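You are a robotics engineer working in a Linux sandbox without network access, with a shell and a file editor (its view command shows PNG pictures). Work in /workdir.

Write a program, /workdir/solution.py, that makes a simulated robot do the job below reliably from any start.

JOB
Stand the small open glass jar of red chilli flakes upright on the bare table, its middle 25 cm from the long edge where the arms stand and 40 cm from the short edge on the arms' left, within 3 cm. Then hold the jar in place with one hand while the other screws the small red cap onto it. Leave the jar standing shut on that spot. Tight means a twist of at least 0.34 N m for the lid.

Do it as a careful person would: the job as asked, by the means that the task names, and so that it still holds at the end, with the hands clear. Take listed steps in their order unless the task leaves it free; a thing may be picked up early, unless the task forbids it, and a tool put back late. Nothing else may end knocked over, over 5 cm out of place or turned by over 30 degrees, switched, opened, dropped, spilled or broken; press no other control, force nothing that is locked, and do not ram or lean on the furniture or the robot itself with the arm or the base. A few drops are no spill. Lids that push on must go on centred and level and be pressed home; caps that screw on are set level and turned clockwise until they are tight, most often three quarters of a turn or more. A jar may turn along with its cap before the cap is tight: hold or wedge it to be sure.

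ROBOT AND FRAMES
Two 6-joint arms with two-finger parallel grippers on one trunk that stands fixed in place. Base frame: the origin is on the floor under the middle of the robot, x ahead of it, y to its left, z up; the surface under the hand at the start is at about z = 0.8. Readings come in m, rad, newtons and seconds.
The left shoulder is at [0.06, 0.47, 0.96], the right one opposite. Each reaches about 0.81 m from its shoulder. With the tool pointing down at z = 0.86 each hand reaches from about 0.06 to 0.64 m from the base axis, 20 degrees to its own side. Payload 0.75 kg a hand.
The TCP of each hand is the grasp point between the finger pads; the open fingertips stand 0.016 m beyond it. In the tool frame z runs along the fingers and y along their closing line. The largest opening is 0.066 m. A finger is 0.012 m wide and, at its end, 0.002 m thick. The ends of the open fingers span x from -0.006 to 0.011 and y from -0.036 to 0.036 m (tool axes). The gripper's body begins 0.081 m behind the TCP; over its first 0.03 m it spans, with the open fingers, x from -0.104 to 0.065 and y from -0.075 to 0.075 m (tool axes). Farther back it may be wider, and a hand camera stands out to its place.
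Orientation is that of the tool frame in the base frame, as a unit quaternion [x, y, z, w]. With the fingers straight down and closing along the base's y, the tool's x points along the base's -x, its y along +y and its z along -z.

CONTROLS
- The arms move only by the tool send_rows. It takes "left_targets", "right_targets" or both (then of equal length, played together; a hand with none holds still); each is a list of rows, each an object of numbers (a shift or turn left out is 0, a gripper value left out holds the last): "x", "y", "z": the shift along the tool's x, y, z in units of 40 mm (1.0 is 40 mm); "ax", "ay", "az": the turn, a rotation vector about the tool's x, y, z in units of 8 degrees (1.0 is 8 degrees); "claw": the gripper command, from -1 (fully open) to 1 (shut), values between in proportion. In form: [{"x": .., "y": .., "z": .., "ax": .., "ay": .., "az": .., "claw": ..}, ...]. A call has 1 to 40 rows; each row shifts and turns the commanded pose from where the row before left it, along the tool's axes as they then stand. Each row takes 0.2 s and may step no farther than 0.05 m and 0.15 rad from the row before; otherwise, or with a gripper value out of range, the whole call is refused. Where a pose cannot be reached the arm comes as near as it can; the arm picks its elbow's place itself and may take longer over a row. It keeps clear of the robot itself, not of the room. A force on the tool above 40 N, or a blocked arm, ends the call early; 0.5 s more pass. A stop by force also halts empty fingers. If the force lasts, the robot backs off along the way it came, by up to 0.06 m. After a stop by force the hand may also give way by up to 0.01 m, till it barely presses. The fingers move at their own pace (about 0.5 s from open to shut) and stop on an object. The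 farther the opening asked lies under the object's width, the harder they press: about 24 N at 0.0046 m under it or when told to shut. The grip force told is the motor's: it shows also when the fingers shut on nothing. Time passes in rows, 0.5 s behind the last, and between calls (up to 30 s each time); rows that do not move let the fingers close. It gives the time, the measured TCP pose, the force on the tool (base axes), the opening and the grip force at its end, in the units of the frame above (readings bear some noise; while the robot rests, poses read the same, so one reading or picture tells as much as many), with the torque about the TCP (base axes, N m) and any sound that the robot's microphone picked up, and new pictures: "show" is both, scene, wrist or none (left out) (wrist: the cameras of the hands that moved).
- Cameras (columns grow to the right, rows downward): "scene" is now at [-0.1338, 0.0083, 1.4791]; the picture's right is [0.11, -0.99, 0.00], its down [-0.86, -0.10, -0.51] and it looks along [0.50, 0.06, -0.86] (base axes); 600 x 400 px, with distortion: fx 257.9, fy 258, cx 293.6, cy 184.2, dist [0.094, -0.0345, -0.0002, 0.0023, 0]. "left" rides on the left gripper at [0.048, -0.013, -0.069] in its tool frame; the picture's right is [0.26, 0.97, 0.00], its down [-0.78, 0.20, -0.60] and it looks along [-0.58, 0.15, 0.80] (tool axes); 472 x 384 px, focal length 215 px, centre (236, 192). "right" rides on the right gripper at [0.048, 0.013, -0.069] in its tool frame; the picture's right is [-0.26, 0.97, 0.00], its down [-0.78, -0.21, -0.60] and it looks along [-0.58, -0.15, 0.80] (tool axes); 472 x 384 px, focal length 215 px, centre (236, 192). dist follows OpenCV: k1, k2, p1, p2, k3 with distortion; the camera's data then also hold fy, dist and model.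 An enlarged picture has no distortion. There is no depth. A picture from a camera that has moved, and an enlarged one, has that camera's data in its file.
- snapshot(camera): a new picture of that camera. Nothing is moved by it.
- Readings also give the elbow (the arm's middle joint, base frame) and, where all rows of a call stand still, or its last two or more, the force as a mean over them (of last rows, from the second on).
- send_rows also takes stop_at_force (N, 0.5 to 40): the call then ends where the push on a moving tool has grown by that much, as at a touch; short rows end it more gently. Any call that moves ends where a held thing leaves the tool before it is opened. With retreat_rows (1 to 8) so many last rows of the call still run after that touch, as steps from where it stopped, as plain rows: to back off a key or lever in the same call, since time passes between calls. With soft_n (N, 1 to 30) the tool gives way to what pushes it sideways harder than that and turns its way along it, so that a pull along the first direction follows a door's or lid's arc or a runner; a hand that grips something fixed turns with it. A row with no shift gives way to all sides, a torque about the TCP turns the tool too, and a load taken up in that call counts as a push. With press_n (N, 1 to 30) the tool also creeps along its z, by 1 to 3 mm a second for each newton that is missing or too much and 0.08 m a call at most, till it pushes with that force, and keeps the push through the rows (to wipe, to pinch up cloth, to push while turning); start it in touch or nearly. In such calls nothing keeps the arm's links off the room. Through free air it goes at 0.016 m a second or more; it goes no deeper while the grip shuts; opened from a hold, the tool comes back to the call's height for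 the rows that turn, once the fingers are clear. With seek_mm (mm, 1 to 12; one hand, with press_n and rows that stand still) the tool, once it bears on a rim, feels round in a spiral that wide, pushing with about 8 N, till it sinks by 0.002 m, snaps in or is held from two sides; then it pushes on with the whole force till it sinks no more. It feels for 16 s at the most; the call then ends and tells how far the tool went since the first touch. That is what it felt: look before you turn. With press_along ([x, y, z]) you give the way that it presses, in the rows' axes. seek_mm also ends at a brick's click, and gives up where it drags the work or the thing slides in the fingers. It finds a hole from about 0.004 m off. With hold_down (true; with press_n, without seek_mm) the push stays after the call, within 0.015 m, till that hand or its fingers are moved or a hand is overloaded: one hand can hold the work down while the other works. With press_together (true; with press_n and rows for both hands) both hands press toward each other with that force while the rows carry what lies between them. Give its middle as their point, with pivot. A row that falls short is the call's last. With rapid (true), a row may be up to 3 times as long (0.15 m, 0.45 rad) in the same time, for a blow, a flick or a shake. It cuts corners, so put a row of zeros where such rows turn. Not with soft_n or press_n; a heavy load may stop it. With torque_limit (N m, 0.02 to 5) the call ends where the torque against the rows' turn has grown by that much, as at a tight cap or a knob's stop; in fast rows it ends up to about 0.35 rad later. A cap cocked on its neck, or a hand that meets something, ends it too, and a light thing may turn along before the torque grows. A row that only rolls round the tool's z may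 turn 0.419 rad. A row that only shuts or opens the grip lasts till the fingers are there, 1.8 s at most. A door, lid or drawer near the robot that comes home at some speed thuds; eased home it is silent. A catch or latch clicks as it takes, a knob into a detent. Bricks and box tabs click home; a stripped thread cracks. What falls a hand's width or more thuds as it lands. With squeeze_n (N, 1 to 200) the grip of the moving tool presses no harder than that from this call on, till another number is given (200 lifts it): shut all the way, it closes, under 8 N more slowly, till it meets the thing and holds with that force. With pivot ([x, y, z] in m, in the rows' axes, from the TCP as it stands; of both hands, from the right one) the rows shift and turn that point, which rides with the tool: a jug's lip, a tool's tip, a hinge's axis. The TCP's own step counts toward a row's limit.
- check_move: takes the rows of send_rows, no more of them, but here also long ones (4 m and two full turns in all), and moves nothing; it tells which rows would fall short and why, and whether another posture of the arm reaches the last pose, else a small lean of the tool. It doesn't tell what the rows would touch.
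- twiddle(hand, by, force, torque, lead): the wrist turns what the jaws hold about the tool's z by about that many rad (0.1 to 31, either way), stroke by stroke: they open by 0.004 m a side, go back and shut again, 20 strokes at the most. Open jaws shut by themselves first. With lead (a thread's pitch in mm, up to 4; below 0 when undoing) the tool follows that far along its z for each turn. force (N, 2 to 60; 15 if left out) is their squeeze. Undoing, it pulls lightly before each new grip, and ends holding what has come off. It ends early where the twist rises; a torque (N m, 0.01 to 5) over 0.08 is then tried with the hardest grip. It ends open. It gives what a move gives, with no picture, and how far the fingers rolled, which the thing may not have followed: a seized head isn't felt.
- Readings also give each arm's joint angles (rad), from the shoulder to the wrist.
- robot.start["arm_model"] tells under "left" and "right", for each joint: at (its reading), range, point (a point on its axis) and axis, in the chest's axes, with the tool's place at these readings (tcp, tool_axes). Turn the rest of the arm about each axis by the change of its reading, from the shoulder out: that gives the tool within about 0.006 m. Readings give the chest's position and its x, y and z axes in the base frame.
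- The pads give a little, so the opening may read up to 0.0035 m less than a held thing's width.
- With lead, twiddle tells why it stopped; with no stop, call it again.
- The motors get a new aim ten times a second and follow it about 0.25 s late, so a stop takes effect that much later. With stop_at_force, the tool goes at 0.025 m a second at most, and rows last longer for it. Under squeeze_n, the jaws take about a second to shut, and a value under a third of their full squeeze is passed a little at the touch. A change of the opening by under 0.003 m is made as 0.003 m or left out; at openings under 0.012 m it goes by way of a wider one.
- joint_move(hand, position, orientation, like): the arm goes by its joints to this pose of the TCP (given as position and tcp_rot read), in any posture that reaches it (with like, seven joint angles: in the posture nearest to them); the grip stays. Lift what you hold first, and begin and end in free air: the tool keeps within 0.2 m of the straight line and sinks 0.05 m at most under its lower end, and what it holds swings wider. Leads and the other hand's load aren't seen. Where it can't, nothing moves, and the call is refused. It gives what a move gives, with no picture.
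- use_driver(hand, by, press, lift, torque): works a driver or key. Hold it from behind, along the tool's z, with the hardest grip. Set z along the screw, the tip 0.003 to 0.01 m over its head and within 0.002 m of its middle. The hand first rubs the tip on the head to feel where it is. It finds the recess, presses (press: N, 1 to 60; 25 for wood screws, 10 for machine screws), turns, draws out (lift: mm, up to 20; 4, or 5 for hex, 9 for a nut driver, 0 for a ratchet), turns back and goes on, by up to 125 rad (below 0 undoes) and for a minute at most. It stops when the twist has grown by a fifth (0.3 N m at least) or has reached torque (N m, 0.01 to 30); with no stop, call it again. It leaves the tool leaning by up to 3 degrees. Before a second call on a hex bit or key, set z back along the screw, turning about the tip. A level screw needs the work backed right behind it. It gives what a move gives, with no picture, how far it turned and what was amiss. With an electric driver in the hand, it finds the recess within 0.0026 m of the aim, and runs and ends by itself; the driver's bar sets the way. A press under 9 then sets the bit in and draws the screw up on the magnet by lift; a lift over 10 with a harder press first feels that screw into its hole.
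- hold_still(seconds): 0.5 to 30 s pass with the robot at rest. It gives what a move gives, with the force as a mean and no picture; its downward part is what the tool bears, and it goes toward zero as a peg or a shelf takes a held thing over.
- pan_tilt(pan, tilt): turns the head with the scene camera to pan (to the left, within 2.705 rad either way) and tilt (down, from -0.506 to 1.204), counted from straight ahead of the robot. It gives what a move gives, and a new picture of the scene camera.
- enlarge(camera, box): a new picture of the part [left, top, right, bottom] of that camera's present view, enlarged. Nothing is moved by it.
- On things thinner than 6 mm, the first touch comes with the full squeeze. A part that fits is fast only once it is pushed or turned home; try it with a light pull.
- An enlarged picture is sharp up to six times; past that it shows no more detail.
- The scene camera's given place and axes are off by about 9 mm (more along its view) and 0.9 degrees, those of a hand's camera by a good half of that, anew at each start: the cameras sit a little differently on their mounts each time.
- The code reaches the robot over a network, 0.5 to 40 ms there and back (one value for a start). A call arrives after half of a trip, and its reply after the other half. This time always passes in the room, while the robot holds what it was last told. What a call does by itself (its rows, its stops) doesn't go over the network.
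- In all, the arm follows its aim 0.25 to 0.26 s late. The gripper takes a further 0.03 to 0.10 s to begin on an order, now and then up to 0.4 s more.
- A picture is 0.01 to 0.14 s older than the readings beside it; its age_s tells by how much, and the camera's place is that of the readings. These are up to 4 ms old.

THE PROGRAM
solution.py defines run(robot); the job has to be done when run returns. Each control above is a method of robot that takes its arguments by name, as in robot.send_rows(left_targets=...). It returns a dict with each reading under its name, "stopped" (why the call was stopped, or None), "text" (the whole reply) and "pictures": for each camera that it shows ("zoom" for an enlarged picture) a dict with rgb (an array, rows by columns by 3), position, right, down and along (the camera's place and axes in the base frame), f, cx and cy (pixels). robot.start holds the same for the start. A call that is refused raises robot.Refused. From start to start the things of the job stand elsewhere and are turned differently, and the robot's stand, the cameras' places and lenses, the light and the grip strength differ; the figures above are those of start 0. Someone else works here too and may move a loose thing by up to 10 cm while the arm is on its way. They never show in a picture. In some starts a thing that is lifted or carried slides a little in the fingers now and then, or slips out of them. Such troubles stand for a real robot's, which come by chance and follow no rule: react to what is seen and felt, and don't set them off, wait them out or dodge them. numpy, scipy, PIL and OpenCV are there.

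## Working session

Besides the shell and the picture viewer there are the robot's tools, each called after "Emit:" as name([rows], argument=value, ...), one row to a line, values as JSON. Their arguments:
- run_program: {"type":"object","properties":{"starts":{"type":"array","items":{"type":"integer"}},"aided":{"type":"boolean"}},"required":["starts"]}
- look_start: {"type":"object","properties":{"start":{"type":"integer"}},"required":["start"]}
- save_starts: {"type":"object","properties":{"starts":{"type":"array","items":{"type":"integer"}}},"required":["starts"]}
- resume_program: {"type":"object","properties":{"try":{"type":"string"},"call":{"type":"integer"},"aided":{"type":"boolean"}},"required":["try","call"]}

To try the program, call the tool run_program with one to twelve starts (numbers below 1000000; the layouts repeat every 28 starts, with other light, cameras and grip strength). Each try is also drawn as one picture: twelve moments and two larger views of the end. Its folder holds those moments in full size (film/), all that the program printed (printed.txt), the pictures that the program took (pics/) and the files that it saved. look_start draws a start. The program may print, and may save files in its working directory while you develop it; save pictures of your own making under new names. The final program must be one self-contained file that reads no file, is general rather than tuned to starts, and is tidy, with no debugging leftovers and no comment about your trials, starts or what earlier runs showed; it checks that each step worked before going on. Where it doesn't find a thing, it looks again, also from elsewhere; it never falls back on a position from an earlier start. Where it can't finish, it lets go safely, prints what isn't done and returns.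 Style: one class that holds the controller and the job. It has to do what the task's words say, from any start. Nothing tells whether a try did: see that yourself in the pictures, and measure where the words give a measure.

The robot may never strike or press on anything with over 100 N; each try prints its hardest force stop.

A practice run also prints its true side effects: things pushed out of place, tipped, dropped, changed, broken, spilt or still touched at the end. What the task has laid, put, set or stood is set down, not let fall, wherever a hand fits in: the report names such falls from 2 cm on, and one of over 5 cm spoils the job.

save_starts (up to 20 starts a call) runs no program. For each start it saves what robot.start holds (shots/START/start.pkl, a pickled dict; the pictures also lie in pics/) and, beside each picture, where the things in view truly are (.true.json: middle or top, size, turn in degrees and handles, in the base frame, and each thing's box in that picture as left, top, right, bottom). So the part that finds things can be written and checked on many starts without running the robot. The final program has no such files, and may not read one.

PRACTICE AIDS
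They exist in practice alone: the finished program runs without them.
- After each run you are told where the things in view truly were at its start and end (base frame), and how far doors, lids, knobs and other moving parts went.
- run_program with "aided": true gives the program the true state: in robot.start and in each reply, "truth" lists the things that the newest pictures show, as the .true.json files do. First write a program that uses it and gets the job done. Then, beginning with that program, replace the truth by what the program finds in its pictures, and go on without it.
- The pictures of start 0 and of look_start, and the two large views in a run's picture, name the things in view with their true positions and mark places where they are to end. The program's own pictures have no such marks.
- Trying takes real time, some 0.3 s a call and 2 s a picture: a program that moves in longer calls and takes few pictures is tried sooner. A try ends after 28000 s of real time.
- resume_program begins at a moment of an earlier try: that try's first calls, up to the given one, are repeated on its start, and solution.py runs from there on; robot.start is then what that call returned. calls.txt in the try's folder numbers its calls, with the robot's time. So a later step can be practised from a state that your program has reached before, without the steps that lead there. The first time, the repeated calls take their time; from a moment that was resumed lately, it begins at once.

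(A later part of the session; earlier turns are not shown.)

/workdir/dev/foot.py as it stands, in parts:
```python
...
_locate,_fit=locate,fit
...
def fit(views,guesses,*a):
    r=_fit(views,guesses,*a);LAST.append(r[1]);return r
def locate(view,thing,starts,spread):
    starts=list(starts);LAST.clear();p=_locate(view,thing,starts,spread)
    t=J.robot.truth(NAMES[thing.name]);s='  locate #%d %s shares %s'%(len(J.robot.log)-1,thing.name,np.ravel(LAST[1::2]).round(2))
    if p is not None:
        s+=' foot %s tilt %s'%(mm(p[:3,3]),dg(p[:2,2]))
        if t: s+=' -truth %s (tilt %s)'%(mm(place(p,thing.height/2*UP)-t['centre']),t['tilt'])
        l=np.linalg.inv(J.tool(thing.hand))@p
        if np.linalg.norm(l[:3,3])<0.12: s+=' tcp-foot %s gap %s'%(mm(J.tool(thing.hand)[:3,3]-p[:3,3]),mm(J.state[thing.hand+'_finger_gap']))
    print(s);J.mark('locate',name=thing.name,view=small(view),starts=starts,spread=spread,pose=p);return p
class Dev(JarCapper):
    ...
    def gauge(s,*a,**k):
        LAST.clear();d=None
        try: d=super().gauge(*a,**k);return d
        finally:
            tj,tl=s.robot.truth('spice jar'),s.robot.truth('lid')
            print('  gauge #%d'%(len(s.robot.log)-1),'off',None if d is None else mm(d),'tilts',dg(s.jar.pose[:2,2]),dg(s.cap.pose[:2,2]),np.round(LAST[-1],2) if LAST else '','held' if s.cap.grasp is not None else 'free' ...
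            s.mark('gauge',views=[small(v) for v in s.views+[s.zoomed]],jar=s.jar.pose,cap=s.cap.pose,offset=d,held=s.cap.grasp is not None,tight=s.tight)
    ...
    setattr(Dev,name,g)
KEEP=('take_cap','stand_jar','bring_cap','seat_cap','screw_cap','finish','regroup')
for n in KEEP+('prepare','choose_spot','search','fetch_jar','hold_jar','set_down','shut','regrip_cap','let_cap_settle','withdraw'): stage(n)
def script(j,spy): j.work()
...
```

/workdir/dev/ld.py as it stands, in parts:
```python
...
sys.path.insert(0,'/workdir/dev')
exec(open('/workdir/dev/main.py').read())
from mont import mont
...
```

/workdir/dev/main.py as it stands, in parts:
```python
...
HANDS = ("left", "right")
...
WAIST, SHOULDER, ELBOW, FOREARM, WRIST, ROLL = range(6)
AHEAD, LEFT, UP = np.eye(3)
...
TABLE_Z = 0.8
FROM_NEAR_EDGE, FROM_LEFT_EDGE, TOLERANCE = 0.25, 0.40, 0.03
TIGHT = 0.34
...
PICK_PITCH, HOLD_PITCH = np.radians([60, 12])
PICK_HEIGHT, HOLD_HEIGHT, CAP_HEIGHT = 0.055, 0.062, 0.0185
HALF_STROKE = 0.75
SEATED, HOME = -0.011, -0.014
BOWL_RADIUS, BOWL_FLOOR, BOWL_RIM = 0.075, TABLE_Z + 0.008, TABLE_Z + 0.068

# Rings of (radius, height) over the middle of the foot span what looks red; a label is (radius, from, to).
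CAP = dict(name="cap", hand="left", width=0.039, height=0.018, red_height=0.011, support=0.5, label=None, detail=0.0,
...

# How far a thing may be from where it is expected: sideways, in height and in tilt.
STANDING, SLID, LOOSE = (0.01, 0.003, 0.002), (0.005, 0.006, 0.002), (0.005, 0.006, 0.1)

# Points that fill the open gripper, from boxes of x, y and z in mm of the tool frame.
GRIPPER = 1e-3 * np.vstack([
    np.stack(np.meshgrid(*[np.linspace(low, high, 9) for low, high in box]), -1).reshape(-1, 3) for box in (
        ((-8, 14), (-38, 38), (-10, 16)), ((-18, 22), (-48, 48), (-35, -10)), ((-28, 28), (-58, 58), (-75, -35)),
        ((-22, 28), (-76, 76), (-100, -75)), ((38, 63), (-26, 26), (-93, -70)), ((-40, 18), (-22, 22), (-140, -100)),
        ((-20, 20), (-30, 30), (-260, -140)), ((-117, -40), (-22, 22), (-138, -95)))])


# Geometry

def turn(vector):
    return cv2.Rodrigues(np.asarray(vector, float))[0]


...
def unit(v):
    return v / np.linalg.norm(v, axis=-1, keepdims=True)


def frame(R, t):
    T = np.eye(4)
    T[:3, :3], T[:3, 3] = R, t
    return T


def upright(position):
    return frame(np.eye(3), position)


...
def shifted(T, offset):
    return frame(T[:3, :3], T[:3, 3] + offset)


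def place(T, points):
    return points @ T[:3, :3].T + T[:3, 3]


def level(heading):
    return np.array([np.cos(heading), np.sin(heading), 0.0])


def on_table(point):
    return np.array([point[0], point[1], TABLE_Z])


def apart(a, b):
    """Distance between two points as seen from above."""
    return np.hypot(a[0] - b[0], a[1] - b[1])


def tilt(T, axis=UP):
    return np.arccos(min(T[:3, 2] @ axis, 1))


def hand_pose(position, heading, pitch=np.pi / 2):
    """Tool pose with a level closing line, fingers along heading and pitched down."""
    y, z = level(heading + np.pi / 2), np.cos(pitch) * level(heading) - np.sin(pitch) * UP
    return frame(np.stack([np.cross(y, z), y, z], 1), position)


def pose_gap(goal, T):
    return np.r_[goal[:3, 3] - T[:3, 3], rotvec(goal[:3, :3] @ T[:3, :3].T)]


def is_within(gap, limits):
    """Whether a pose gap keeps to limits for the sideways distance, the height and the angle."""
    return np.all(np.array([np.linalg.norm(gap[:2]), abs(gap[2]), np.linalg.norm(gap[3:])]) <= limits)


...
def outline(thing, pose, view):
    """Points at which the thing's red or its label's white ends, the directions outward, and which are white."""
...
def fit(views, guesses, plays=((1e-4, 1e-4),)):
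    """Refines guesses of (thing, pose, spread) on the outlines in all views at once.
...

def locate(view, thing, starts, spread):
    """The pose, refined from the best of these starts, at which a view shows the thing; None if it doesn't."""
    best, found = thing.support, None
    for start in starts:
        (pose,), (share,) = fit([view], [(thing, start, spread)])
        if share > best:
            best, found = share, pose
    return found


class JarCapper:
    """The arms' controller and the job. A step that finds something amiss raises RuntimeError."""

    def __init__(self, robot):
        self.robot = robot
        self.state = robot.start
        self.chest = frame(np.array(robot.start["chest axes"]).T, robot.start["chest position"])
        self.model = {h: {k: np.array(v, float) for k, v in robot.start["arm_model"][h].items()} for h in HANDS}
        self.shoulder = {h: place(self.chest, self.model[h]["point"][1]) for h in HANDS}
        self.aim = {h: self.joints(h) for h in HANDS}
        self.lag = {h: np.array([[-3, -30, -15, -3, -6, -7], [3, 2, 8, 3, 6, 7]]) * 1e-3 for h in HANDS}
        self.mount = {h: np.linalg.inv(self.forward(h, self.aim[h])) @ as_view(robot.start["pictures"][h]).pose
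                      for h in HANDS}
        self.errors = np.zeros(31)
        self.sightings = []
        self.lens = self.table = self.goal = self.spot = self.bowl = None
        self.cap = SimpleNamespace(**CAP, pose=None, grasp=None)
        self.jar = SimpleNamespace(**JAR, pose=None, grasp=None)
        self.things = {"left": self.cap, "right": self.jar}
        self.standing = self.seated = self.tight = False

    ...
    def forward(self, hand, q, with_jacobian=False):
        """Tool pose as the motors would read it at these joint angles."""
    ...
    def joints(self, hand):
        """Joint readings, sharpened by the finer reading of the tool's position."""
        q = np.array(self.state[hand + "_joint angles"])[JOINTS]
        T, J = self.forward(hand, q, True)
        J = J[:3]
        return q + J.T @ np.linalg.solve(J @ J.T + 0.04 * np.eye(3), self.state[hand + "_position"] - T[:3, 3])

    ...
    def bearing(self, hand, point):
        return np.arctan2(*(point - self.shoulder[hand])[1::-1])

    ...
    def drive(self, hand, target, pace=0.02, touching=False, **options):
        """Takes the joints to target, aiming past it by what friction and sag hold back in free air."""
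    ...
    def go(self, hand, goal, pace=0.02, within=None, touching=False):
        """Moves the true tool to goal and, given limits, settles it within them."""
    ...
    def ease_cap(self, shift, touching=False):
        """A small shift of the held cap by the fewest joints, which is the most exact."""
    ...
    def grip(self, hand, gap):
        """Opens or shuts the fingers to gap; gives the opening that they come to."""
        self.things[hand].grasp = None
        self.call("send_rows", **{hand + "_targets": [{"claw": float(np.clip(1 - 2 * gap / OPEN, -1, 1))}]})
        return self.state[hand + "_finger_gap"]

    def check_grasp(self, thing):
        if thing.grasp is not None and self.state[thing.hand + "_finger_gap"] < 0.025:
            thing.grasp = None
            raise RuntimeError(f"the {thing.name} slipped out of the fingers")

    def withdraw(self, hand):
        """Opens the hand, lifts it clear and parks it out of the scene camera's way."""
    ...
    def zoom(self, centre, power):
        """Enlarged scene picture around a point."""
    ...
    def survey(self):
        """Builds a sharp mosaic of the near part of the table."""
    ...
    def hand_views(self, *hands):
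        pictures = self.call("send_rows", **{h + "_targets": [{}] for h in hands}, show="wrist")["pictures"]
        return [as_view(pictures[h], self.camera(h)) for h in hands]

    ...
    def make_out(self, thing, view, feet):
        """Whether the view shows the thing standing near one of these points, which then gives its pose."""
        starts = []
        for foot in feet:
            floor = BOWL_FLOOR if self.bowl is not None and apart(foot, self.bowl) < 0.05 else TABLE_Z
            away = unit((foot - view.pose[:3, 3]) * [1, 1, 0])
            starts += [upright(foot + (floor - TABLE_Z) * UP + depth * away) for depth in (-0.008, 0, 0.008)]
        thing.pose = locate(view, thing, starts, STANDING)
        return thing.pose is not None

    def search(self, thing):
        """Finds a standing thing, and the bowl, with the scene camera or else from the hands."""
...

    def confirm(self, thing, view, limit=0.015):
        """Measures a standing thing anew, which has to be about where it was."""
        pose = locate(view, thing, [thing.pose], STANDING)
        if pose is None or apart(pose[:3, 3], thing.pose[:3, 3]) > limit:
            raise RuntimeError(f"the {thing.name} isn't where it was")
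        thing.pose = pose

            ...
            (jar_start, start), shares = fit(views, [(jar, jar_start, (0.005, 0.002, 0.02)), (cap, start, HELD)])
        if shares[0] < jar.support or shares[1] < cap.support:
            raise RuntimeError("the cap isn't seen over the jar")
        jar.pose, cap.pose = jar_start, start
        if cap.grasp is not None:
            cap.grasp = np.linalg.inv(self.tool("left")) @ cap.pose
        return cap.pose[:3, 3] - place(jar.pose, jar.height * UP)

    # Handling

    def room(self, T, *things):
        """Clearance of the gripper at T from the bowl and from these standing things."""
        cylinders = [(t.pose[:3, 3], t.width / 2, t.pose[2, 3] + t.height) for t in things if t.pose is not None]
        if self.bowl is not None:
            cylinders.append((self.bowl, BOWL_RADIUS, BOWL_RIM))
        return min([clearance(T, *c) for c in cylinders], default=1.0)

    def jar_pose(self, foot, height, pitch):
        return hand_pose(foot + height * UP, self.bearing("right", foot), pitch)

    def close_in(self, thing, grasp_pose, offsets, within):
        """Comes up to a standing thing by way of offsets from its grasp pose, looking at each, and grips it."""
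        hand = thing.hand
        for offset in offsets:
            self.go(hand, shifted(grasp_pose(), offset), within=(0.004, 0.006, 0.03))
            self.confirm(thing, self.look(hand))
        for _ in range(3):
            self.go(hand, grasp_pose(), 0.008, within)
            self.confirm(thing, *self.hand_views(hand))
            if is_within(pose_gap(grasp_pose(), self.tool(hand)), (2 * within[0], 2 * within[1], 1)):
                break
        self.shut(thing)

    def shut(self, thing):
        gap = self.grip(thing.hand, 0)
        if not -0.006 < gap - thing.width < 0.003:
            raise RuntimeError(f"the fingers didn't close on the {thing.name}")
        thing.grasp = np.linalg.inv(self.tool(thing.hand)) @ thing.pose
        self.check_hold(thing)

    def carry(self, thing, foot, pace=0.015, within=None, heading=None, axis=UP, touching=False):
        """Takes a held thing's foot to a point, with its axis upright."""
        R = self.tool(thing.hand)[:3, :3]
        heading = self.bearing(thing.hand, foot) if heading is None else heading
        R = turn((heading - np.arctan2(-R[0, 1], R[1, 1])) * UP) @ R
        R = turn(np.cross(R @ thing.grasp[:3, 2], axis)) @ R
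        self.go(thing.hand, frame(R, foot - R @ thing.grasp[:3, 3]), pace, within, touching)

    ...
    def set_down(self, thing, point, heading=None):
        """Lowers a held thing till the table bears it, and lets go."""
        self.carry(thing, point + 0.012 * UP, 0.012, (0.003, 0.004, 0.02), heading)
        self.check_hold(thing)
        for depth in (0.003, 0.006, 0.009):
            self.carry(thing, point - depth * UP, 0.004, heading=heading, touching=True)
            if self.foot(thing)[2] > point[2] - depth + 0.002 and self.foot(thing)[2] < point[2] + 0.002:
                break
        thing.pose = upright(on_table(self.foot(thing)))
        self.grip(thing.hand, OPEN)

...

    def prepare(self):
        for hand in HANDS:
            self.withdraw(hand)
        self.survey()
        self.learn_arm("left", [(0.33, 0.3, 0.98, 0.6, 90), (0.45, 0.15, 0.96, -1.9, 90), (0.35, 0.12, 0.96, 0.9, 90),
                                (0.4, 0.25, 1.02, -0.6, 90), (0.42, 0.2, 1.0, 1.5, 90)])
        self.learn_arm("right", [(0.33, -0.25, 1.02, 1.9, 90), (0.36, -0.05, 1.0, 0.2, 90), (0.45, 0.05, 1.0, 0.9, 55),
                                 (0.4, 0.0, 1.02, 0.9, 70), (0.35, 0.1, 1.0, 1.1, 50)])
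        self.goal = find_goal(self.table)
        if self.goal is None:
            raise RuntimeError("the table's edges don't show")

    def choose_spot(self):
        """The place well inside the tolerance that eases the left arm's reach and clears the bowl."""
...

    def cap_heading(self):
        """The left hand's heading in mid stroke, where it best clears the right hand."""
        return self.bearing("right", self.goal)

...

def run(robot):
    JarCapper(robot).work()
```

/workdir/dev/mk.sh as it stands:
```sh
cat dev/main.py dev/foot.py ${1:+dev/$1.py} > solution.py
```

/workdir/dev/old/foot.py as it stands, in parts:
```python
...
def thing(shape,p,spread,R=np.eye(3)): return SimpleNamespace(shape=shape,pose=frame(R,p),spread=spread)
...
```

```bash
cd /workdir/dev; cat > ed.py <<'E'
s=open('/workdir/dev/main.py').read()
def rep(a,b):
    global s
    assert s.count(a)>=1,a
    s=s.replace(a,b)
def block(a,b,new):
    global s
    i=s.index(a);j=s.index(b,i+1);s=s[:i]+new+s[j:]
def save(): open('/workdir/dev/main.py','w').write(s)
E
python3 - <<'E'
exec(open('ed.py').read())
block('# Rings of','# Points that fill','''# How far a thing may be from where it is expected: sideways, in height and in tilt.
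STANDING, SLID, LOOSE = (0.01, 0.003, 0.002), (0.005, 0.006, 0.002), (0.005, 0.006, 0.1)

# Rings of (radius, height) over the middle of the foot span what looks red; a label is (radius, from, to).
# Support is the share of the outline that has to show, detail the size of print that is no outline.
CAP = dict(name="cap", hand="left", width=0.039, height=0.018, red_height=0.011, support=0.5, detail=0.0,
           in_hand=LOOSE, label=None, rings=[(0.0195, 0.0), (0.0187, 0.0163), (0.0176, 0.018)])
JAR = dict(name="jar", hand="right", width=0.043, height=0.1, red_height=0.063, support=0.22, detail=0.003,
           in_hand=SLID, label=(0.0217, 0.0095, 0.057),
           rings=[(0.018, 0.0025), (0.0208, 0.0043), (0.0208, 0.0715), (0.0188, 0.0726)])

''')
block('def locate(','class JarCapper','''def locate(view, thing, starts, spread):
    """The pose, refined from the best of these starts, at which a view shows the thing; None if it doesn't."""
    best, found = thing.support, None
    for start in starts:
        toward = unit(view.pose[:3, 3] - start[:3, 3]) * [1, 1, 0]
        for nearer in (0, 0.004):
            (pose,), (share,) = fit([view], [(thing, shifted(start, nearer * toward), spread)])
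            if share > best:
                best, found = share, pose
    return found


''')
rep('''        self.cap = SimpleNamespace(**CAP, pose=None, grasp=None)
        self.jar = SimpleNamespace(**JAR, pose=None, grasp=None)
''','''        self.cap = SimpleNamespace(**CAP, pose=None, grasp=None)
        self.jar = SimpleNamespace(**JAR, pose=None, grasp=None, rest=None)
''')
rep("for depth in (-0.008, 0, 0.008)]","for depth in (-0.016, -0.006, 0.006)]")
block('    def confirm(','    # Handling','''    def confirm(self, thing, view):
        """Measures a standing thing anew, which has to be about where it was."""
        pose = locate(view, thing, [upright(thing.pose[:3, 3])], STANDING)
        if pose is None or apart(pose[:3, 3], thing.pose[:3, 3]) > 0.015:
            raise RuntimeError(f"the {thing.name} isn't where it was")
        thing.pose = pose

    def measure_hold(self, thing):
        """Measures how a thing sits in the fingers, where it may have slid down; False if that doesn't show."""
        view, = self.hand_views(thing.hand)
        self.check_grasp(thing)
        tool = self.tool(thing.hand)
        starts = [shifted(tool @ thing.grasp, -slide * UP) for slide in np.arange(0, thing.height / 2, 0.006)]
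        for spread in (thing.in_hand, LOOSE):
            pose = locate(view, thing, starts, spread)
            if pose is not None:
                thing.pose, thing.grasp = pose, np.linalg.inv(tool) @ pose
                return True
        return False

    def check_hold(self, thing):
        if not self.measure_hold(thing):
            raise RuntimeError(f"the {thing.name} doesn't sit right in the fingers")

    def gauge(self):
        """Where the cap's foot is from the middle of the jar's rim, by all cameras, in the left hand's frame."""
        cap, jar = self.cap, self.jar
        views = self.hand_views(*HANDS) + [self.zoom(place(jar.pose, 0.07 * UP), 6)]
        self.check_grasp(cap)
        self.check_grasp(jar)
        start = cap.pose if cap.grasp is None else self.tool("left") @ cap.grasp
        toward = -level(self.bearing("right", self.spot))
        fits = [fit(views, [(jar, upright(self.foot(jar) + nearer * toward), (0.005, 0.003, 0.005)),
                            (cap, start, LOOSE)], [(0.01, 1e-4), (0.015, 0.004), (0.003, 0.004)])
                for nearer in (0, 0.004)]
        poses, shares = max(fits, key=lambda found: found[1].sum())
        if shares[0] < jar.support or shares[1] < cap.support:
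            raise RuntimeError("the cap isn't seen over the jar")
        jar.pose, cap.pose = poses
        if cap.grasp is not None:
            cap.grasp = np.linalg.inv(self.tool("left")) @ cap.pose
        return cap.pose[:3, 3] - place(jar.pose, jar.height * UP)

    def cap_is_on_jar(self):
        """Whether the scene camera shows the cap on the free jar, which then gives the cap's pose."""
        cap, jar = self.cap, self.jar
        starts = [jar.pose @ upright((jar.height + depth) * UP) for depth in (HOME, 0)]
        pose = locate(self.zoom(place(jar.pose, 0.07 * UP), 6), cap, starts, (0.001, 0.006, 0.05))
        if pose is None or apart(pose[:3, 3], jar.pose[:3, 3]) > 0.008:
            return False
        cap.pose = pose
        return True

''')
rep('''        thing.grasp = np.linalg.inv(self.tool(thing.hand)) @ thing.pose
        self.check_hold(thing)
''','''        thing.grasp = np.linalg.inv(self.tool(thing.hand)) @ thing.pose
''')
rep('''                break
        self.shut(thing)
''','''                break
        self.shut(thing)
        self.check_hold(thing)
''')
rep('''heading=None, axis=UP, touching=False):
        """Takes a held thing's foot to a point, with its axis upright."""''','''heading=None, touching=False):
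        """Takes a held thing's foot to a point, with its axis upright."""''')
rep("thing.grasp[:3, 2], axis)) @ R","thing.grasp[:3, 2], UP)) @ R")
rep('''(0.003, 0.004, 0.02), heading)
        self.check_hold(thing)
        for depth''','''(0.003, 0.004, 0.02), heading)
        self.measure_hold(thing)
        for depth''')
rep('''            if self.foot(thing)[2] > point[2] - depth + 0.002 and self.foot(thing)[2] < point[2] + 0.002:
                break
        thing.pose = upright(on_table(self.foot(thing)))
''','''            if 0.002 - depth < self.foot(thing)[2] - point[2] < 0.002:
                break
        thing.pose = upright(np.r_[self.foot(thing)[:2], point[2]])
''')
rep('''    def prepare(self):
        for hand in HANDS:
            self.withdraw(hand)
        self.survey()
''','''    def prepare(self):
        """Learns the arms' errors and measures the spot."""
        self.sightings = []
        self.survey()
''')
block('    def cap_heading(','def run(robot)','''    def cap_heading(self, stroke=-1):
        """The left hand's heading at the start (1) or end (-1) of a stroke; between them it clears the right hand."""
        return self.bearing("right", self.goal) + stroke * HALF_STROKE

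    def cap_rest(self):
        """A place on the table that is out of the right arm's way."""
        return self.goal + [-0.06, 0.24, 0]

    def take_cap(self):
        """Picks the cap up and holds it low over its resting place."""
        cap, usual = self.cap, self.cap_heading()
        self.search(cap)

        def grasp_pose(heading):
            return hand_pose(place(cap.pose, CAP_HEIGHT * UP), heading)

        heading = max(usual + np.arange(-1.5, 1.8, 0.25),
                      key=lambda h: min(self.room(grasp_pose(h), self.jar), 0.03) - 0.002 * abs(h - usual))
        self.close_in(cap, lambda: grasp_pose(heading), [0.14 * UP, 0.04 * UP], (0.001, 0.001, 0.012))
        self.carry(cap, self.foot(cap) + 0.015 * UP, 0.008, heading=heading)
        self.check_hold(cap)
        self.carry(cap, self.cap_rest() + 0.018 * UP, 0.02, heading=usual)

    def fetch_jar(self):
        """Lifts the jar from above, as out of the bowl, and stands it where it can be taken from the side."""
        jar = self.jar

        def grasp_pose():
            return self.jar_pose(jar.pose[:3, 3], PICK_HEIGHT, PICK_PITCH)

        def worth(point):
            return min(self.room(self.jar_pose(point, HOLD_HEIGHT, HOLD_PITCH)), 0.02) - 0.1 * apart(point, self.goal)

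        back = -grasp_pose()[:3, 2]
        self.close_in(jar, grasp_pose, [0.15 * back, 0.085 * back], (0.0015, 0.003, 0.015))
        halt = max((on_table(self.shoulder["right"]) + 0.655 * level(self.bearing("right", self.goal) + swing)
                    for swing in np.arange(0, 0.21, 0.02)), key=worth)
        start = on_table(self.foot(jar))
        high = start + (BOWL_RIM - TABLE_Z + 0.025) * UP
        self.carry(jar, self.foot(jar) + 0.012 * UP, 0.006)
        self.check_hold(jar)
        self.carry(jar, high)
        self.check_hold(jar)
        jar.rest = halt
        self.carry(jar, high + unit(halt - start) * min(apart(halt, start), 0.125))
        self.set_down(jar, halt)
        for pitch in np.linspace(PICK_PITCH, HOLD_PITCH, 4)[1:-1]:
            self.go("right", self.jar_pose(jar.pose[:3, 3], HOLD_HEIGHT + 0.015, pitch))

    def hold_jar(self, offsets):
        self.close_in(self.jar, lambda: self.jar_pose(self.jar.pose[:3, 3], HOLD_HEIGHT, HOLD_PITCH), offsets,
                      (0.002, 0.003, 0.015))

    def stand_jar(self):
        """Ends with the jar on its spot and the right hand holding it from the side."""
        jar = self.jar
        self.search(jar)
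        self.choose_spot()
        foot = jar.pose[:3, 3]
        if (0.6 < apart(foot, self.shoulder["right"]) < 0.78
                and self.room(self.jar_pose(foot, HOLD_HEIGHT, HOLD_PITCH)) > 0):
            self.hold_jar([0.12 * UP - 0.04 * level(self.bearing("right", foot)), 0.07 * UP, 0.012 * UP])
        else:
            self.fetch_jar()
            self.hold_jar([0.012 * UP])
        for _ in range(3):
            if apart(jar.pose[:3, 3], self.spot) < 0.007:
                break
            jar.rest = self.spot
            self.carry(jar, self.foot(jar) + 0.012 * UP, 0.005)
            self.set_down(jar, self.spot)
            self.hold_jar([0.008 * UP])
        if apart(jar.pose[:3, 3], self.goal) > TOLERANCE - 0.005:
            raise RuntimeError("the jar doesn't stand on its spot")
        self.standing = True

    def beside_jar(self):
        """A point for the cap's foot from which it can pass level over the neck."""
        return on_table(self.jar.pose[:3, 3]) - 0.1 * level(self.bearing("left", self.spot)) + 0.117 * UP

    def bring_cap(self):
        """Takes the cap up to the jar, after a new grip if it has slid or tilted in the fingers."""
        cap = self.cap
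        if not self.measure_hold(cap) or cap.grasp[2, 3] > CAP_HEIGHT + 0.004 or tilt(cap.grasp, -UP) > 0.1:
            self.set_down(cap, self.cap_rest(), self.cap_heading())
            self.close_in(cap, lambda: hand_pose(place(cap.pose, CAP_HEIGHT * UP), self.cap_heading()), [0.02 * UP],
                          (0.001, 0.001, 0.012))
            self.carry(cap, self.foot(cap) + 0.02 * UP, 0.008, heading=self.cap_heading())
        self.carry(cap, self.beside_jar(), heading=self.cap_heading())
        self.check_hold(cap)

    def reach_for_cap(self):
        """Brings the open left hand down around the cap that lies on the jar."""
        for height in (0.09, 0.03, 0):
            self.go("left", hand_pose(place(self.cap.pose, (CAP_HEIGHT + height) * UP), self.cap_heading()),
                    within=(0.003, 0.004, 0.03))
            self.gauge()

    def seat_cap(self):
        """Lowers the cap over the neck, which it passes only when centred within a millimetre."""
        cap, jar, heading = self.cap, self.jar, self.cap_heading()
        self.carry(cap, place(jar.pose, (jar.height + 0.012) * UP), 0.012, (0.003, 0.004, 0.02), heading)
        self.gauge()
        for attempt in range(7):
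            aside = 0.001 * min(attempt, 1) * level(2.4 * attempt)
            self.carry(cap, place(jar.pose, (jar.height + 0.005) * UP) + aside, 0.005, (0.0015, 0.002, 0.015), heading)
            offset = self.gauge()
            for _ in range(4):
                if apart(offset, aside) < 0.0006:
                    break
                self.ease_cap((aside - offset) * [1, 1, 0])
                offset = self.gauge()
            self.ease_cap(-(offset[2] + 0.005) * UP, touching=True)
            for _ in range(4):
                offset = self.gauge()
                if offset[2] < -0.003:
                    self.ease_cap((SEATED - offset[2]) * UP, touching=True)
                    if self.let_cap_settle():
                        return
                    break
                self.ease_cap(np.r_[(aside - offset)[:2], -0.005 - offset[2]], touching=True)
            self.ease_cap((0.007 - self.gauge()[2]) * UP)
        raise RuntimeError("the cap doesn't go over the neck")

    def let_cap_settle(self):
        """Opens the fingers a little; True if the cap lies level on the thread, else it is gripped again."""
        cap, jar = self.cap, self.jar
        self.grip("left", cap.width + 0.009)
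        cap.pose = upright(place(jar.pose, (jar.height + SEATED) * UP))
        self.seated = self.gauge()[2] < SEATED + 0.002 and tilt(cap.pose, jar.pose[:3, 2]) < 0.08
        if not self.seated:
            self.regrip_cap(self.cap_heading())
        return self.seated

    def regrip_cap(self, heading):
        """Rolls the opened hand to heading and grips the cap on the jar squarely; gives the wrist's friction."""
        cap = self.cap
        self.grip("left", cap.width + 0.009)
        q, R = self.joints("left"), self.tool("left")
        q[ROLL] += heading - np.arctan2(-R[0, 1], R[1, 1])
        self.drive("left", q)
        friction = -self.twist()
        for _ in range(3):
            self.gauge()
            goal = hand_pose(place(cap.pose, CAP_HEIGHT * UP), heading)
            if is_within(pose_gap(goal, self.tool("left")), (0.002, 0.003, 0.04)):
                break
            self.go("left", goal, 0.004, (0.0012, 0.002, 0.015))
        self.shut(cap)
        return friction

    def twist(self):
        """The left wrist's torque against a clockwise turn."""
        return -self.forward("left", self.joints("left"))[:3, 2] @ self.state["left_torque"]

    def screw_cap(self):
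        """Turns the cap stroke by stroke till the twist is well past tight, or the jar begins to turn along."""
        frictions, twists = [], [0.0]
        for _ in range(8):
            frictions.append(self.regrip_cap(self.cap_heading(1)))
            end = self.joints("left")[ROLL] - 2 * HALF_STROKE
            while self.joints("left")[ROLL] > end + 0.03:
                q = self.joints("left")
                q[ROLL] = max(q[ROLL] - (0.25 if twists[-1] < 0.12 else 0.08), end)
                q[SHOULDER] += 0.004
                self.drive("left", q, touching=True)
                twists.append(self.twist() - np.clip(np.mean(frictions), 0.02, 0.1))
                if min(twists[-2:]) > TIGHT + 0.07 or min(twists[-5:]) > TIGHT:
                    if self.gauge()[2] > (SEATED + HOME) / 2:
                        raise RuntimeError("the cap binds before it is down")
                    self.tight = True
                    return
        raise RuntimeError("the cap doesn't get tight")

    def regroup(self):
        """Clears the hands from the jar, which is set down first; a held cap is kept, over its resting place."""
        cap, jar = self.cap, self.jar
        if cap.grasp is None or self.seated:
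            self.withdraw("left")
        else:
            if apart(self.foot(cap), jar.pose[:3, 3]) < 0.05:
                self.carry(cap, on_table(self.foot(cap)) + 0.117 * UP, 0.006, heading=self.cap_heading())
                self.carry(cap, self.beside_jar(), heading=self.cap_heading())
            self.carry(cap, self.cap_rest() + 0.018 * UP, heading=self.cap_heading())
        if jar.grasp is not None and self.foot(jar)[2] > jar.rest[2] + 0.005:
            self.carry(jar, np.r_[jar.rest[:2], self.foot(jar)[2]])
            self.set_down(jar, jar.rest)
        self.withdraw("right")

    def carry_on(self):
        """Looks how far the job has come and does the rest."""
        cap, jar = self.cap, self.jar
        self.regroup()
        if self.goal is None:
            self.prepare()
        self.search(jar)
        self.standing = apart(jar.pose[:3, 3], self.goal) < TOLERANCE - 0.005
        capped = cap.grasp is None and self.cap_is_on_jar()
        self.seated, self.tight = self.seated and capped, self.tight and capped
        if self.standing and self.tight:
            return True
        if not capped and cap.grasp is None:
            self.take_cap()
        self.stand_jar()
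        if not self.tight:
            if capped:
                self.reach_for_cap()
            else:
                self.bring_cap()
            if not (capped and self.let_cap_settle()):
                self.seat_cap()
            self.screw_cap()
        return False

    def let_go(self):
        """Sets down whatever is held and parks the hands, as far as that goes."""
        def lay_cap_down():
            if self.cap.grasp is not None:
                self.set_down(self.cap, self.cap_rest(), self.cap_heading())

        for step in (self.regroup, lay_cap_down, self.regroup):
            try:
                step()
            except RuntimeError as setback:
                print(f"Setback: {setback}.")

    def work(self):
        for _ in range(9):
            try:
                if self.carry_on():
                    print("The jar stands shut on its spot.")
                    return
            except RuntimeError as setback:
                print(f"Setback: {setback}.")
        self.let_go()
        steps = {"standing the jar on its spot": self.standing, "setting the cap on": self.seated,
                 "screwing it tight": self.tight, "the last check": False}
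        print("Not done:", ", ".join(step for step, done in steps.items() if not done) + ".")


''')
rep('''        self.shut(thing)
        self.check_hold(thing)
''','''        thing.rest = thing.pose[:3, 3]
        self.shut(thing)
        self.check_hold(thing)
''')
rep("**CAP, pose=None, grasp=None)","**CAP, pose=None, grasp=None, rest=None)")
save()
f=open('foot.py').read()
f=f.replace("np.ravel(LAST[1::2]).round(2))","np.sort(np.ravel(LAST))[::-1][:3].round(2))")
f=f.replace("KEEP=('take_cap','stand_jar','bring_cap','seat_cap','screw_cap','finish','regroup')","KEEP=('take_cap','stand_jar','bring_cap','seat_cap','screw_cap','regroup')")
f=f.replace("'let_cap_settle','withdraw')","'let_cap_settle','reach_for_cap','let_go')")
f=f.replace("np.round(LAST[-1],2) if LAST","np.round(max(LAST,key=sum),2) if LAST")
f=f.replace("r=_fit(views,guesses,*a);","r=_fit(views,guesses,*a);")
open('foot.py','w').write(f)
E
cd ..; sh dev/mk.sh; python3 -m pyflakes solution.py 2>&1 | head; python3 -c "import ast;ast.parse(open('solution.py').read())"
```

```text
python3.13: No module named pyflakes
```

Emit:
run_program(starts=[1,2,4,5], aided=true)

```text
start 1: the program ran to its end; ended at 159 s after 110 calls; force stops 0; side effects: spice chilli tipped; spice chilli/cap is still touched; picture: runs/021_start1/film.png
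truly, at the start (base frame, m): spice jar middle [0.39, -0.162, 0.858], turned -90.0 degrees; cereal bowl middle [0.39, -0.162, 0.834], turned -90.0 degrees; lid middle [0.35, 0.07, 0.809], turned -90.0 degrees; onion piece middle [0.64, -0.282, 0.82], turned 49.0 degrees; kitchen scale tare button middle [0.524, 0.34, 0.819], slid to -0.0 (shut 0.0, open 0.002); onion piece middle [0.646, -0.308, 0.822], turned -90.0 degrees; onion piece middle [0.658, -0.259, 0.82], turned 47.0 degrees; onion piece middle [0.659, -0.277, 0.82], turned -90.0 degrees; onion piece middle [0.665, -0.338, 0.83], turned -87.0 degrees; onion piece middle [0.66, -0.342, 0.822], turned -90.0 degrees; onion piece middle [0.681, -0.256, 0.82], turned -149.0 degrees; onion piece middle [0.663, -0.381, 0.822], turned -90.0 degrees; onion piece middle [0.706, -0.249, 0.821], turned -90.0 degrees; onion piece middle [0.69, -0.361, 0.832], turned -91.0 degrees; onion piece middle [0.715, -0.267, 0.83], turned -86.0 degrees; onion piece middle [0.709, -0.326, 0.836], turned -92.0 degrees
truly, at the end (base frame, m): spice jar middle [0.505, 0.171, 0.822], turned -64.0 degrees; plank table top [0.77, -0.39, 0.8], turned -90.0 degrees; lid middle [0.402, 0.363, 0.832], turned -90.0 degrees; kitchen scale middle [0.61, 0.395, 0.809], turned -90.0 degrees; cereal bowl middle [0.39, -0.162, 0.834], turned -90.0 degrees
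truly, parts that move: kitchen scale tare button slides from 0 (shut) to 2 (open) mm: -0 at the start, -0 to -0 on the way, -0 at the end
EXC TypeError("'NoneType' object is not subscriptable")
Setback: the jar isn't where it was. Setback: the jar is nowhere to be seen.

start 2: the program ran to its end; ended at 294 s after 244 calls; force stops 0; side effects: none; picture: runs/021_start2/film.png
truly, at the start (base frame, m): spice jar middle [0.39, -0.223, 0.858], turned -90.0 degrees; plank table top [0.77, -0.39, 0.8], turned -90.0 degrees; lid middle [0.35, 0.07, 0.809], turned -90.0 degrees; cereal bowl middle [0.39, -0.223, 0.834], turned -90.0 degrees
truly, at the end (base frame, m): spice jar middle [0.463, 0.124, 0.85], turned -71.0 degrees; plank table top [0.77, -0.39, 0.8], turned -90.0 degrees; cereal bowl middle [0.39, -0.223, 0.834], turned -90.0 degrees; kitchen scale tare button middle [0.524, 0.34, 0.819], slid to -0.0 (shut 0.0, open 0.002); lid middle [0.463, 0.124, 0.895], turned -3.0 degrees; kitchen scale middle [0.61, 0.395, 0.809], turned -90.0 degrees
truly, parts that move: kitchen scale tare button slides from 0 (shut) to 2 (open) mm: -0 at the start, -0 to -0 on the way, -0 at the end
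The jar stands shut on its spot.

start 4: the program ran to its end; ended at 264 s after 205 calls; force stops 0; side effects: none; picture: runs/021_start4/film.png
truly, at the start (base frame, m): spice jar middle [0.44, -0.261, 0.858], turned -90.0 degrees; lid middle [0.4, 0.07, 0.809], turned -90.0 degrees; cereal bowl middle [0.44, -0.261, 0.834], turned -90.0 degrees; onion piece middle [0.68, -0.286, 0.82], turned -145.0 degrees; onion piece middle [0.69, -0.281, 0.82], turned 49.0 degrees; onion piece middle [0.696, -0.308, 0.822], turned -90.0 degrees; onion piece middle [0.698, -0.304, 0.822], turned -90.0 degrees; onion piece middle [0.703, -0.3, 0.822], turned -90.0 degrees; onion piece middle [0.708, -0.297, 0.822], turned -90.0 degrees; onion piece middle [0.71, -0.277, 0.82], turned -90.0 degrees; onion piece middle [0.708, -0.259, 0.82], turned 47.0 degrees; onion piece middle [0.713, -0.381, 0.822], turned -90.0 degrees; onion piece middle [0.731, -0.313, 0.83], turned -89.0 degrees; onion piece middle [0.74, -0.361, 0.832], turned -91.0 degrees; onion piece middle [0.731, -0.255, 0.82], turned -149.0 degrees; onion piece middle [0.759, -0.326, 0.836], turned -92.0 degrees
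truly, at the end (base frame, m): spice jar middle [0.496, 0.14, 0.85], turned -69.0 degrees; plank table top [0.82, -0.39, 0.8], turned -90.0 degrees; cereal bowl middle [0.44, -0.261, 0.834], turned -90.0 degrees; kitchen scale tare button middle [0.574, 0.34, 0.819], slid to -0.0 (shut 0.0, open 0.002); lid middle [0.496, 0.14, 0.895], turned -6.0 degrees
truly, parts that move: kitchen scale tare button slides from 0 (shut) to 2 (open) mm: -0 at the start, -0 to -0 on the way, -0 at the end
The jar stands shut on its spot.

start 5: the program ran to its end; ended at 167 s after 118 calls; force stops 0; side effects: spice chilli tipped; spice chilli/cap is still touched; picture: runs/021_start5/film.png
truly, at the start (base frame, m): spice jar middle [0.39, -0.174, 0.858], turned -90.0 degrees; plank table top [0.77, -0.39, 0.8], turned -90.0 degrees; lid middle [0.35, 0.07, 0.809], turned -90.0 degrees; cereal bowl middle [0.39, -0.174, 0.834], turned -90.0 degrees
truly, at the end (base frame, m): spice jar middle [0.477, 0.14, 0.822], turned -42.0 degrees; plank table top [0.77, -0.39, 0.8], turned -90.0 degrees; lid middle [0.402, 0.369, 0.824], turned -91.0 degrees; kitchen scale tare button middle [0.524, 0.34, 0.819], slid to -0.0 (shut 0.0, open 0.002); kitchen scale middle [0.61, 0.395, 0.809], turned -90.0 degrees; cereal bowl middle [0.39, -0.174, 0.834], turned -90.0 degrees
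truly, parts that move: kitchen scale tare button slides from 0 (shut) to 2 (open) mm: -0 at the start, -0 to -0 on the way, -0 at the end
EXC TypeError("'NoneType' object is not subscriptable")
Setback: the jar isn't where it was. Setback: the jar is nowhere to be seen.
```

```bash
cd /workdir; for s in 1 5; do echo START $s; cut -c1-200 runs/021_start$s/out.txt | sed -n '/== set_down/,/Setback/p' | head -42; done
```

```text
START 1
== set_down jar #59 t 96.5
    drive #60 r send at [381.3  97.9 863.9] miss [0.2 1.4 3.9] 0.8 F [-14.0, -24.2, -1.6]  rMz -0.01 gap 41.2 el 0.96 t 99.9
  locate #61 jar shares [0.57 0.56 0.56] foot [382.2  97.6 808.3] tilt [-0.1  0.8] -truth [-0.8 -4.7  1.3] (tilt 1) tcp-foot [-0.9  0.4 55.6] gap 41.2
    drive #62 r send at [382.8 101.6 856.7] miss [-1.2 -2.2 -4.1] 0.4 F [2.6, 6.5, 9.1]  rMz 0.00 gap 41.2 el 0.96 t 102.8
    drive #64 r send at [382.9 102.8 868.2] miss [ 1.2 -0.7  8.8] 0.8 F [11.0, 21.4, -4.4]  rMz -0.02 gap 66.0 el 1.28 t 105.1
    drive #65 r join at [383.6  99.  866.5] miss [ 0.4  3.  10.5] 1.4 F [11.3, 15.8, -7.6]  rMz 0.06 gap 66.0 el 1.50 t 106.3
== hold_jar #65 t 106.3
    drive #66 r send at [383.5  99.4 867.1] miss [0.5 2.6 6.9] 0.8 F [2.2, 3.7, 5.6]  rMz 0.06 gap 66.0 el 1.60 t 107.7
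    drive #67 r send at [385.4 100.3 872.7] miss [-1.4  1.8  1.3] 0.3 F [-2.3, -0.7, -7.4]  rMz -0.05 gap 66.0 el 1.59 t 108.8
  look #68 right unplaced change [0.3 0.1 0.8] [ 0.1  0.  -0. ] play 
  locate #68 jar shares [0.46 0.46] foot [384.1 100.  800.8] tilt [ 0. -0.] -truth [-0.9 -7.   0.8] (tilt 0) tcp-foot [ 1.6  0.3 72.8] gap 66.0
    drive #69 r send at [382.9 100.6 861.3] miss [ 1.2 -0.6  1.5] 0.3 F [-5.9, -10.3, 7.2]  rMz 0.07 gap 66.0 el 1.59 t 111.6
  locate #70 jar shares [0.54 0.54] foot [385.1 101.4 801.2] tilt [-0.  0.] -truth [ 0.  -5.6  1.2] (tilt 0) tcp-foot [-2.2 -0.7 60.2] gap 66.0
== shut jar #70 t 112.3
  locate #72 jar shares [0.56 0.56 0.56] foot [384.2 102.2 801.3] tilt [-0.1  0. ] -truth [ 0.1 -5.7  1.3] (tilt 0) tcp-foot [-1.  -1.1 60.1] gap 41.0
    drive #73 r send at [383.5  99.7 867.7] miss [-0.3  1.3  5.7] 0.9 F [7.3, 14.3, -12.2]  rMz -0.06 gap 41.0 el 1.60 t 117.3
== set_down jar #73 t 117.3
    drive #74 r send at [455.6 124.9 881.3] miss [ 4.4 -3.3 -9.2] 1.1 F [-13.2, -15.1, 8.2]  rMz 0.09 gap 41.1 el 1.27 t 119.3
    drive #75 r send at [456.6 125.2 881.1] miss [ 3.4 -3.7 -9.1] 1.4 F [-9.3, -9.3, 11.0]  rMz 0.04 gap 41.1 el 1.27 t 120.0
    drive #76 r send at [457.3 125.8 881.1] miss [ 2.7 -4.3 -9.1] 1.3 F [-12.1, -10.6, 12.3]  rMz 0.07 gap 41.1 el 1.26 t 120.7
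    drive #77 r send at [457.3 126.1 881. ] miss [ 2.7 -4.6 -9. ] 1.3 F [0.3, 7.0, 13.0]  rMz -0.05 gap 41.0 el 1.26 t 121.7
    drive #78 r send at [457.7 125.9 881.1] miss [ 2.3 -4.3 -9. ] 1.3 F [-1.6, 5.9, 13.0]  rMz -0.05 gap 41.0 el 1.26 t 122.4
    drive #79 r send at [458.1 125.6 881.1] miss [ 1.9 -4.1 -9. ] 1.2 F [3.7, 11.4, 12.3]  rMz 0.08 gap 41.1 el 1.26 t 123.1
    drive #80 r send at [457.7 125.4 881. ] miss [ 2.2 -3.9 -9. ] 1.1 F [6.0, 14.9, 12.7]  rMz -0.08 gap 41.1 el 1.26 t 123.8
  locate #81 jar shares [0.33 0.29 0.26] foot [458.8 132.2 807.6] tilt [-0.7 -0.8] -truth [ 2.2 -0.5  5.6] (tilt 11) tcp-foot [-1.2 -7.  73.4] gap 41.1
    drive #82 r send at [456.2 122.1 880.7] miss [  4.3  -5.4 -10.1] 1.9 F [5.4, 15.9, 16.4]  rMz -0.05 gap 41.1 el 1.29 t 126.3
    drive #83 r send at [456.5 121.5 880.6] miss [  4.   -4.8 -13.1] 1.7 F [4.1, 13.9, 15.3]  rMz -0.06 gap 41.1 el 1.29 t 127.1
    drive #84 r send at [456.9 121.1 880.5] miss [  3.5  -4.4 -16. ] 1.6 F [6.1, 15.6, 17.4]  rMz -0.04 gap 41.1 el 1.29 t 127.8
== hold_jar #85 t 128.7
    drive #86 r send at [460.  126.3 859.8] miss [-1.7  2.4 10.2] 1.3 F [-12.6, -18.0, 6.5]  rMz -0.01 gap 66.0 el 1.23 t 129.9
    drive #87 r send at [455.3 124.9 859.7] miss [ 3.   3.8 10.3] 1.6 F [14.2, 18.7, -9.5]  rMz 0.04 gap 66.0 el 1.25 t 130.8
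    drive #88 r send at [457.5 130.4 873.1] miss [ 0.8 -1.7 -3.1] 0.6 F [0.0, -3.1, -6.3]  rMz 0.06 gap 66.0 el 1.23 t 131.7
  look #89 right unplaced change [-0.   0.2  0.9] [ 0.1 -0.   0. ] play 
  locate #89 jar shares [0.01 0.01]
Setback: the jar isn't where it was.
START 5
== set_down jar #69 t 103.2
    drive #70 r send at [390.4  95.1 881.8] miss [-1.2  0.5  2. ] 0.5 F [-13.4, -22.6, -2.9]  rMz -0.02 gap 41.0 el 0.92 t 106.5
  locate #71 jar shares [0.52 0.52 0.5 ] foot [390.3  95.5 809.7] tilt [0.  0.4] -truth [2.3 6.8 0.7] (tilt 1) tcp-foot [-0.1  0.  72. ] gap 41.0
    drive #72 r send at [389.9  95.8 872.6] miss [-0.7 -0.3 -3.6] 0.3 F [-4.6, -7.1, 6.4]  rMz 0.03 gap 41.0 el 0.94 t 109.4
    drive #74 r send at [390.5  95.6 868.7] miss [-0.2  0.6  8.3] 1.1 F [12.9, 18.3, -5.7]  rMz -0.04 gap 65.9 el 1.29 t 111.8
    drive #75 r join at [388.1  92.9 864.6] miss [ 2.1  3.3 12.4] 1.4 F [10.0, 15.6, -7.7]  rMz 0.05 gap 65.9 el 1.52 t 113.1
== hold_jar #75 t 113.1
    drive #76 r join at [389.9  94.5 867.3] miss [0.4 1.7 6.7] 0.9 F [1.8, 3.6, 5.1]  rMz -0.07 gap 65.9 el 1.60 t 114.3
    drive #77 r send at [389.3  95.1 873.3] miss [1.  1.  0.7] 0.3 F [2.4, 2.3, -9.8]  rMz 0.08 gap 65.9 el 1.61 t 115.2
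  look #78 right unplaced change [-0.1  0.2  0.6] [ 0. -0.  0.] play 
  locate #78 jar shares [0.51 0.47] foot [389.6  97.2 800.9] tilt [0. 0.] -truth [1.6 7.2 0.9] (tilt 0) tcp-foot [-0.4 -1.8 73. ] gap 65.9
    drive #79 r send at [389.6  95.7 860. ] miss [0.  1.4 2.9] 0.4 F [-6.4, -11.8, 7.0]  rMz 0.11 gap 65.9 el 1.59 t 118.1
  locate #80 jar shares [0.53 0.53] foot [388.9  94.9 800.5] tilt [ 0. -0.] -truth [0.9 4.9 0.5] (tilt 0) tcp-foot [ 0.8  1.  59.4] gap 65.9
== shut jar #80 t 118.8
  locate #82 jar shares [0.57 0.57 0.57] foot [387.5  96.2 800.5] tilt [ 0. -0.] -truth [0.6 5.2 0.5] (tilt 0) tcp-foot [ 0.6  1.2 59.4] gap 41.0
    drive #83 r send at [386.9  95.4 863.9] miss [1.3 2.  8. ] 0.8 F [9.1, 12.7, -13.9]  rMz 0.05 gap 41.0 el 1.60 t 123.9
== set_down jar #83 t 123.9
    drive #84 r send at [460.3 140.5 881.3] miss [ 3.3 -3.6 -9.9] 1.6 F [-11.7, -13.7, 7.8]  rMz -0.01 gap 35.0 el 1.17 t 126.0
    drive #85 r send at [460.9 141.8 880.9] miss [ 2.8 -4.9 -9.4] 0.9 F [-12.6, -12.0, 10.7]  rMz -0.11 gap 34.9 el 1.15 t 126.8
    drive #86 r send at [461.2 141.8 880.9] miss [ 2.4 -4.9 -9.5] 1.3 F [0.2, 6.7, 12.2]  rMz -0.10 gap 34.9 el 1.16 t 127.5
    drive #87 r send at [461.1 141.6 881. ] miss [ 2.6 -4.7 -9.6] 1.5 F [5.2, 15.3, 11.5]  rMz -0.16 gap 34.9 el 1.16 t 128.2
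    drive #88 r send at [462.  140.9 880.8] miss [ 1.7 -4.  -9.4] 1.7 F [2.4, 8.7, 14.0]  rMz -0.01 gap 34.9 el 1.16 t 128.9
    drive #89 r send at [462.  140.8 880.8] miss [ 1.7 -3.9 -9.4] 1.6 F [7.7, 15.6, 14.0]  rMz -0.10 gap 34.9 el 1.16 t 129.6
    drive #90 r send at [460.9 140.2 881. ] miss [ 2.8 -3.3 -9.6] 1.2 F [11.1, 21.1, 13.6]  rMz -0.16 gap 34.9 el 1.17 t 130.3
  locate #91 jar shares [0.12 0.12 0.12]
  locate #91 jar shares [0.13 0.12 0.12]
    drive #92 r send at [464.1 143.6 879.1] miss [ -0.4  -6.7 -22.7] 2.9 F [-8.0, -5.5, 19.2]  rMz -0.14 gap 34.9 el 1.14 t 134.0
    drive #93 r send at [464.  142.4 879.1] miss [ -0.3  -5.5 -25.7] 3.0 F [13.5, 22.8, 18.2]  rMz -0.04 gap 34.9 el 1.14 t 135.9
    drive #94 r send at [462.9 142.9 879. ] miss [  0.7  -6.  -28.6] 3.0 F [9.6, 21.3, 20.4]  rMz -0.13 gap 34.9 el 1.14 t 136.7
== hold_jar #95 t 137.6
    drive #96 r send at [463.8 143.4 865.9] miss [0.1 1.  4.1] 1.0 F [0.6, -0.9, -9.0]  rMz -0.04 gap 65.9 el 1.12 t 139.1
  look #97 right unplaced change [-0.1  0.4  0.4] [ 0.1 -0.   0. ] play 
  locate #97 jar shares [0. 0.]
Setback: the jar isn't where it was.
```

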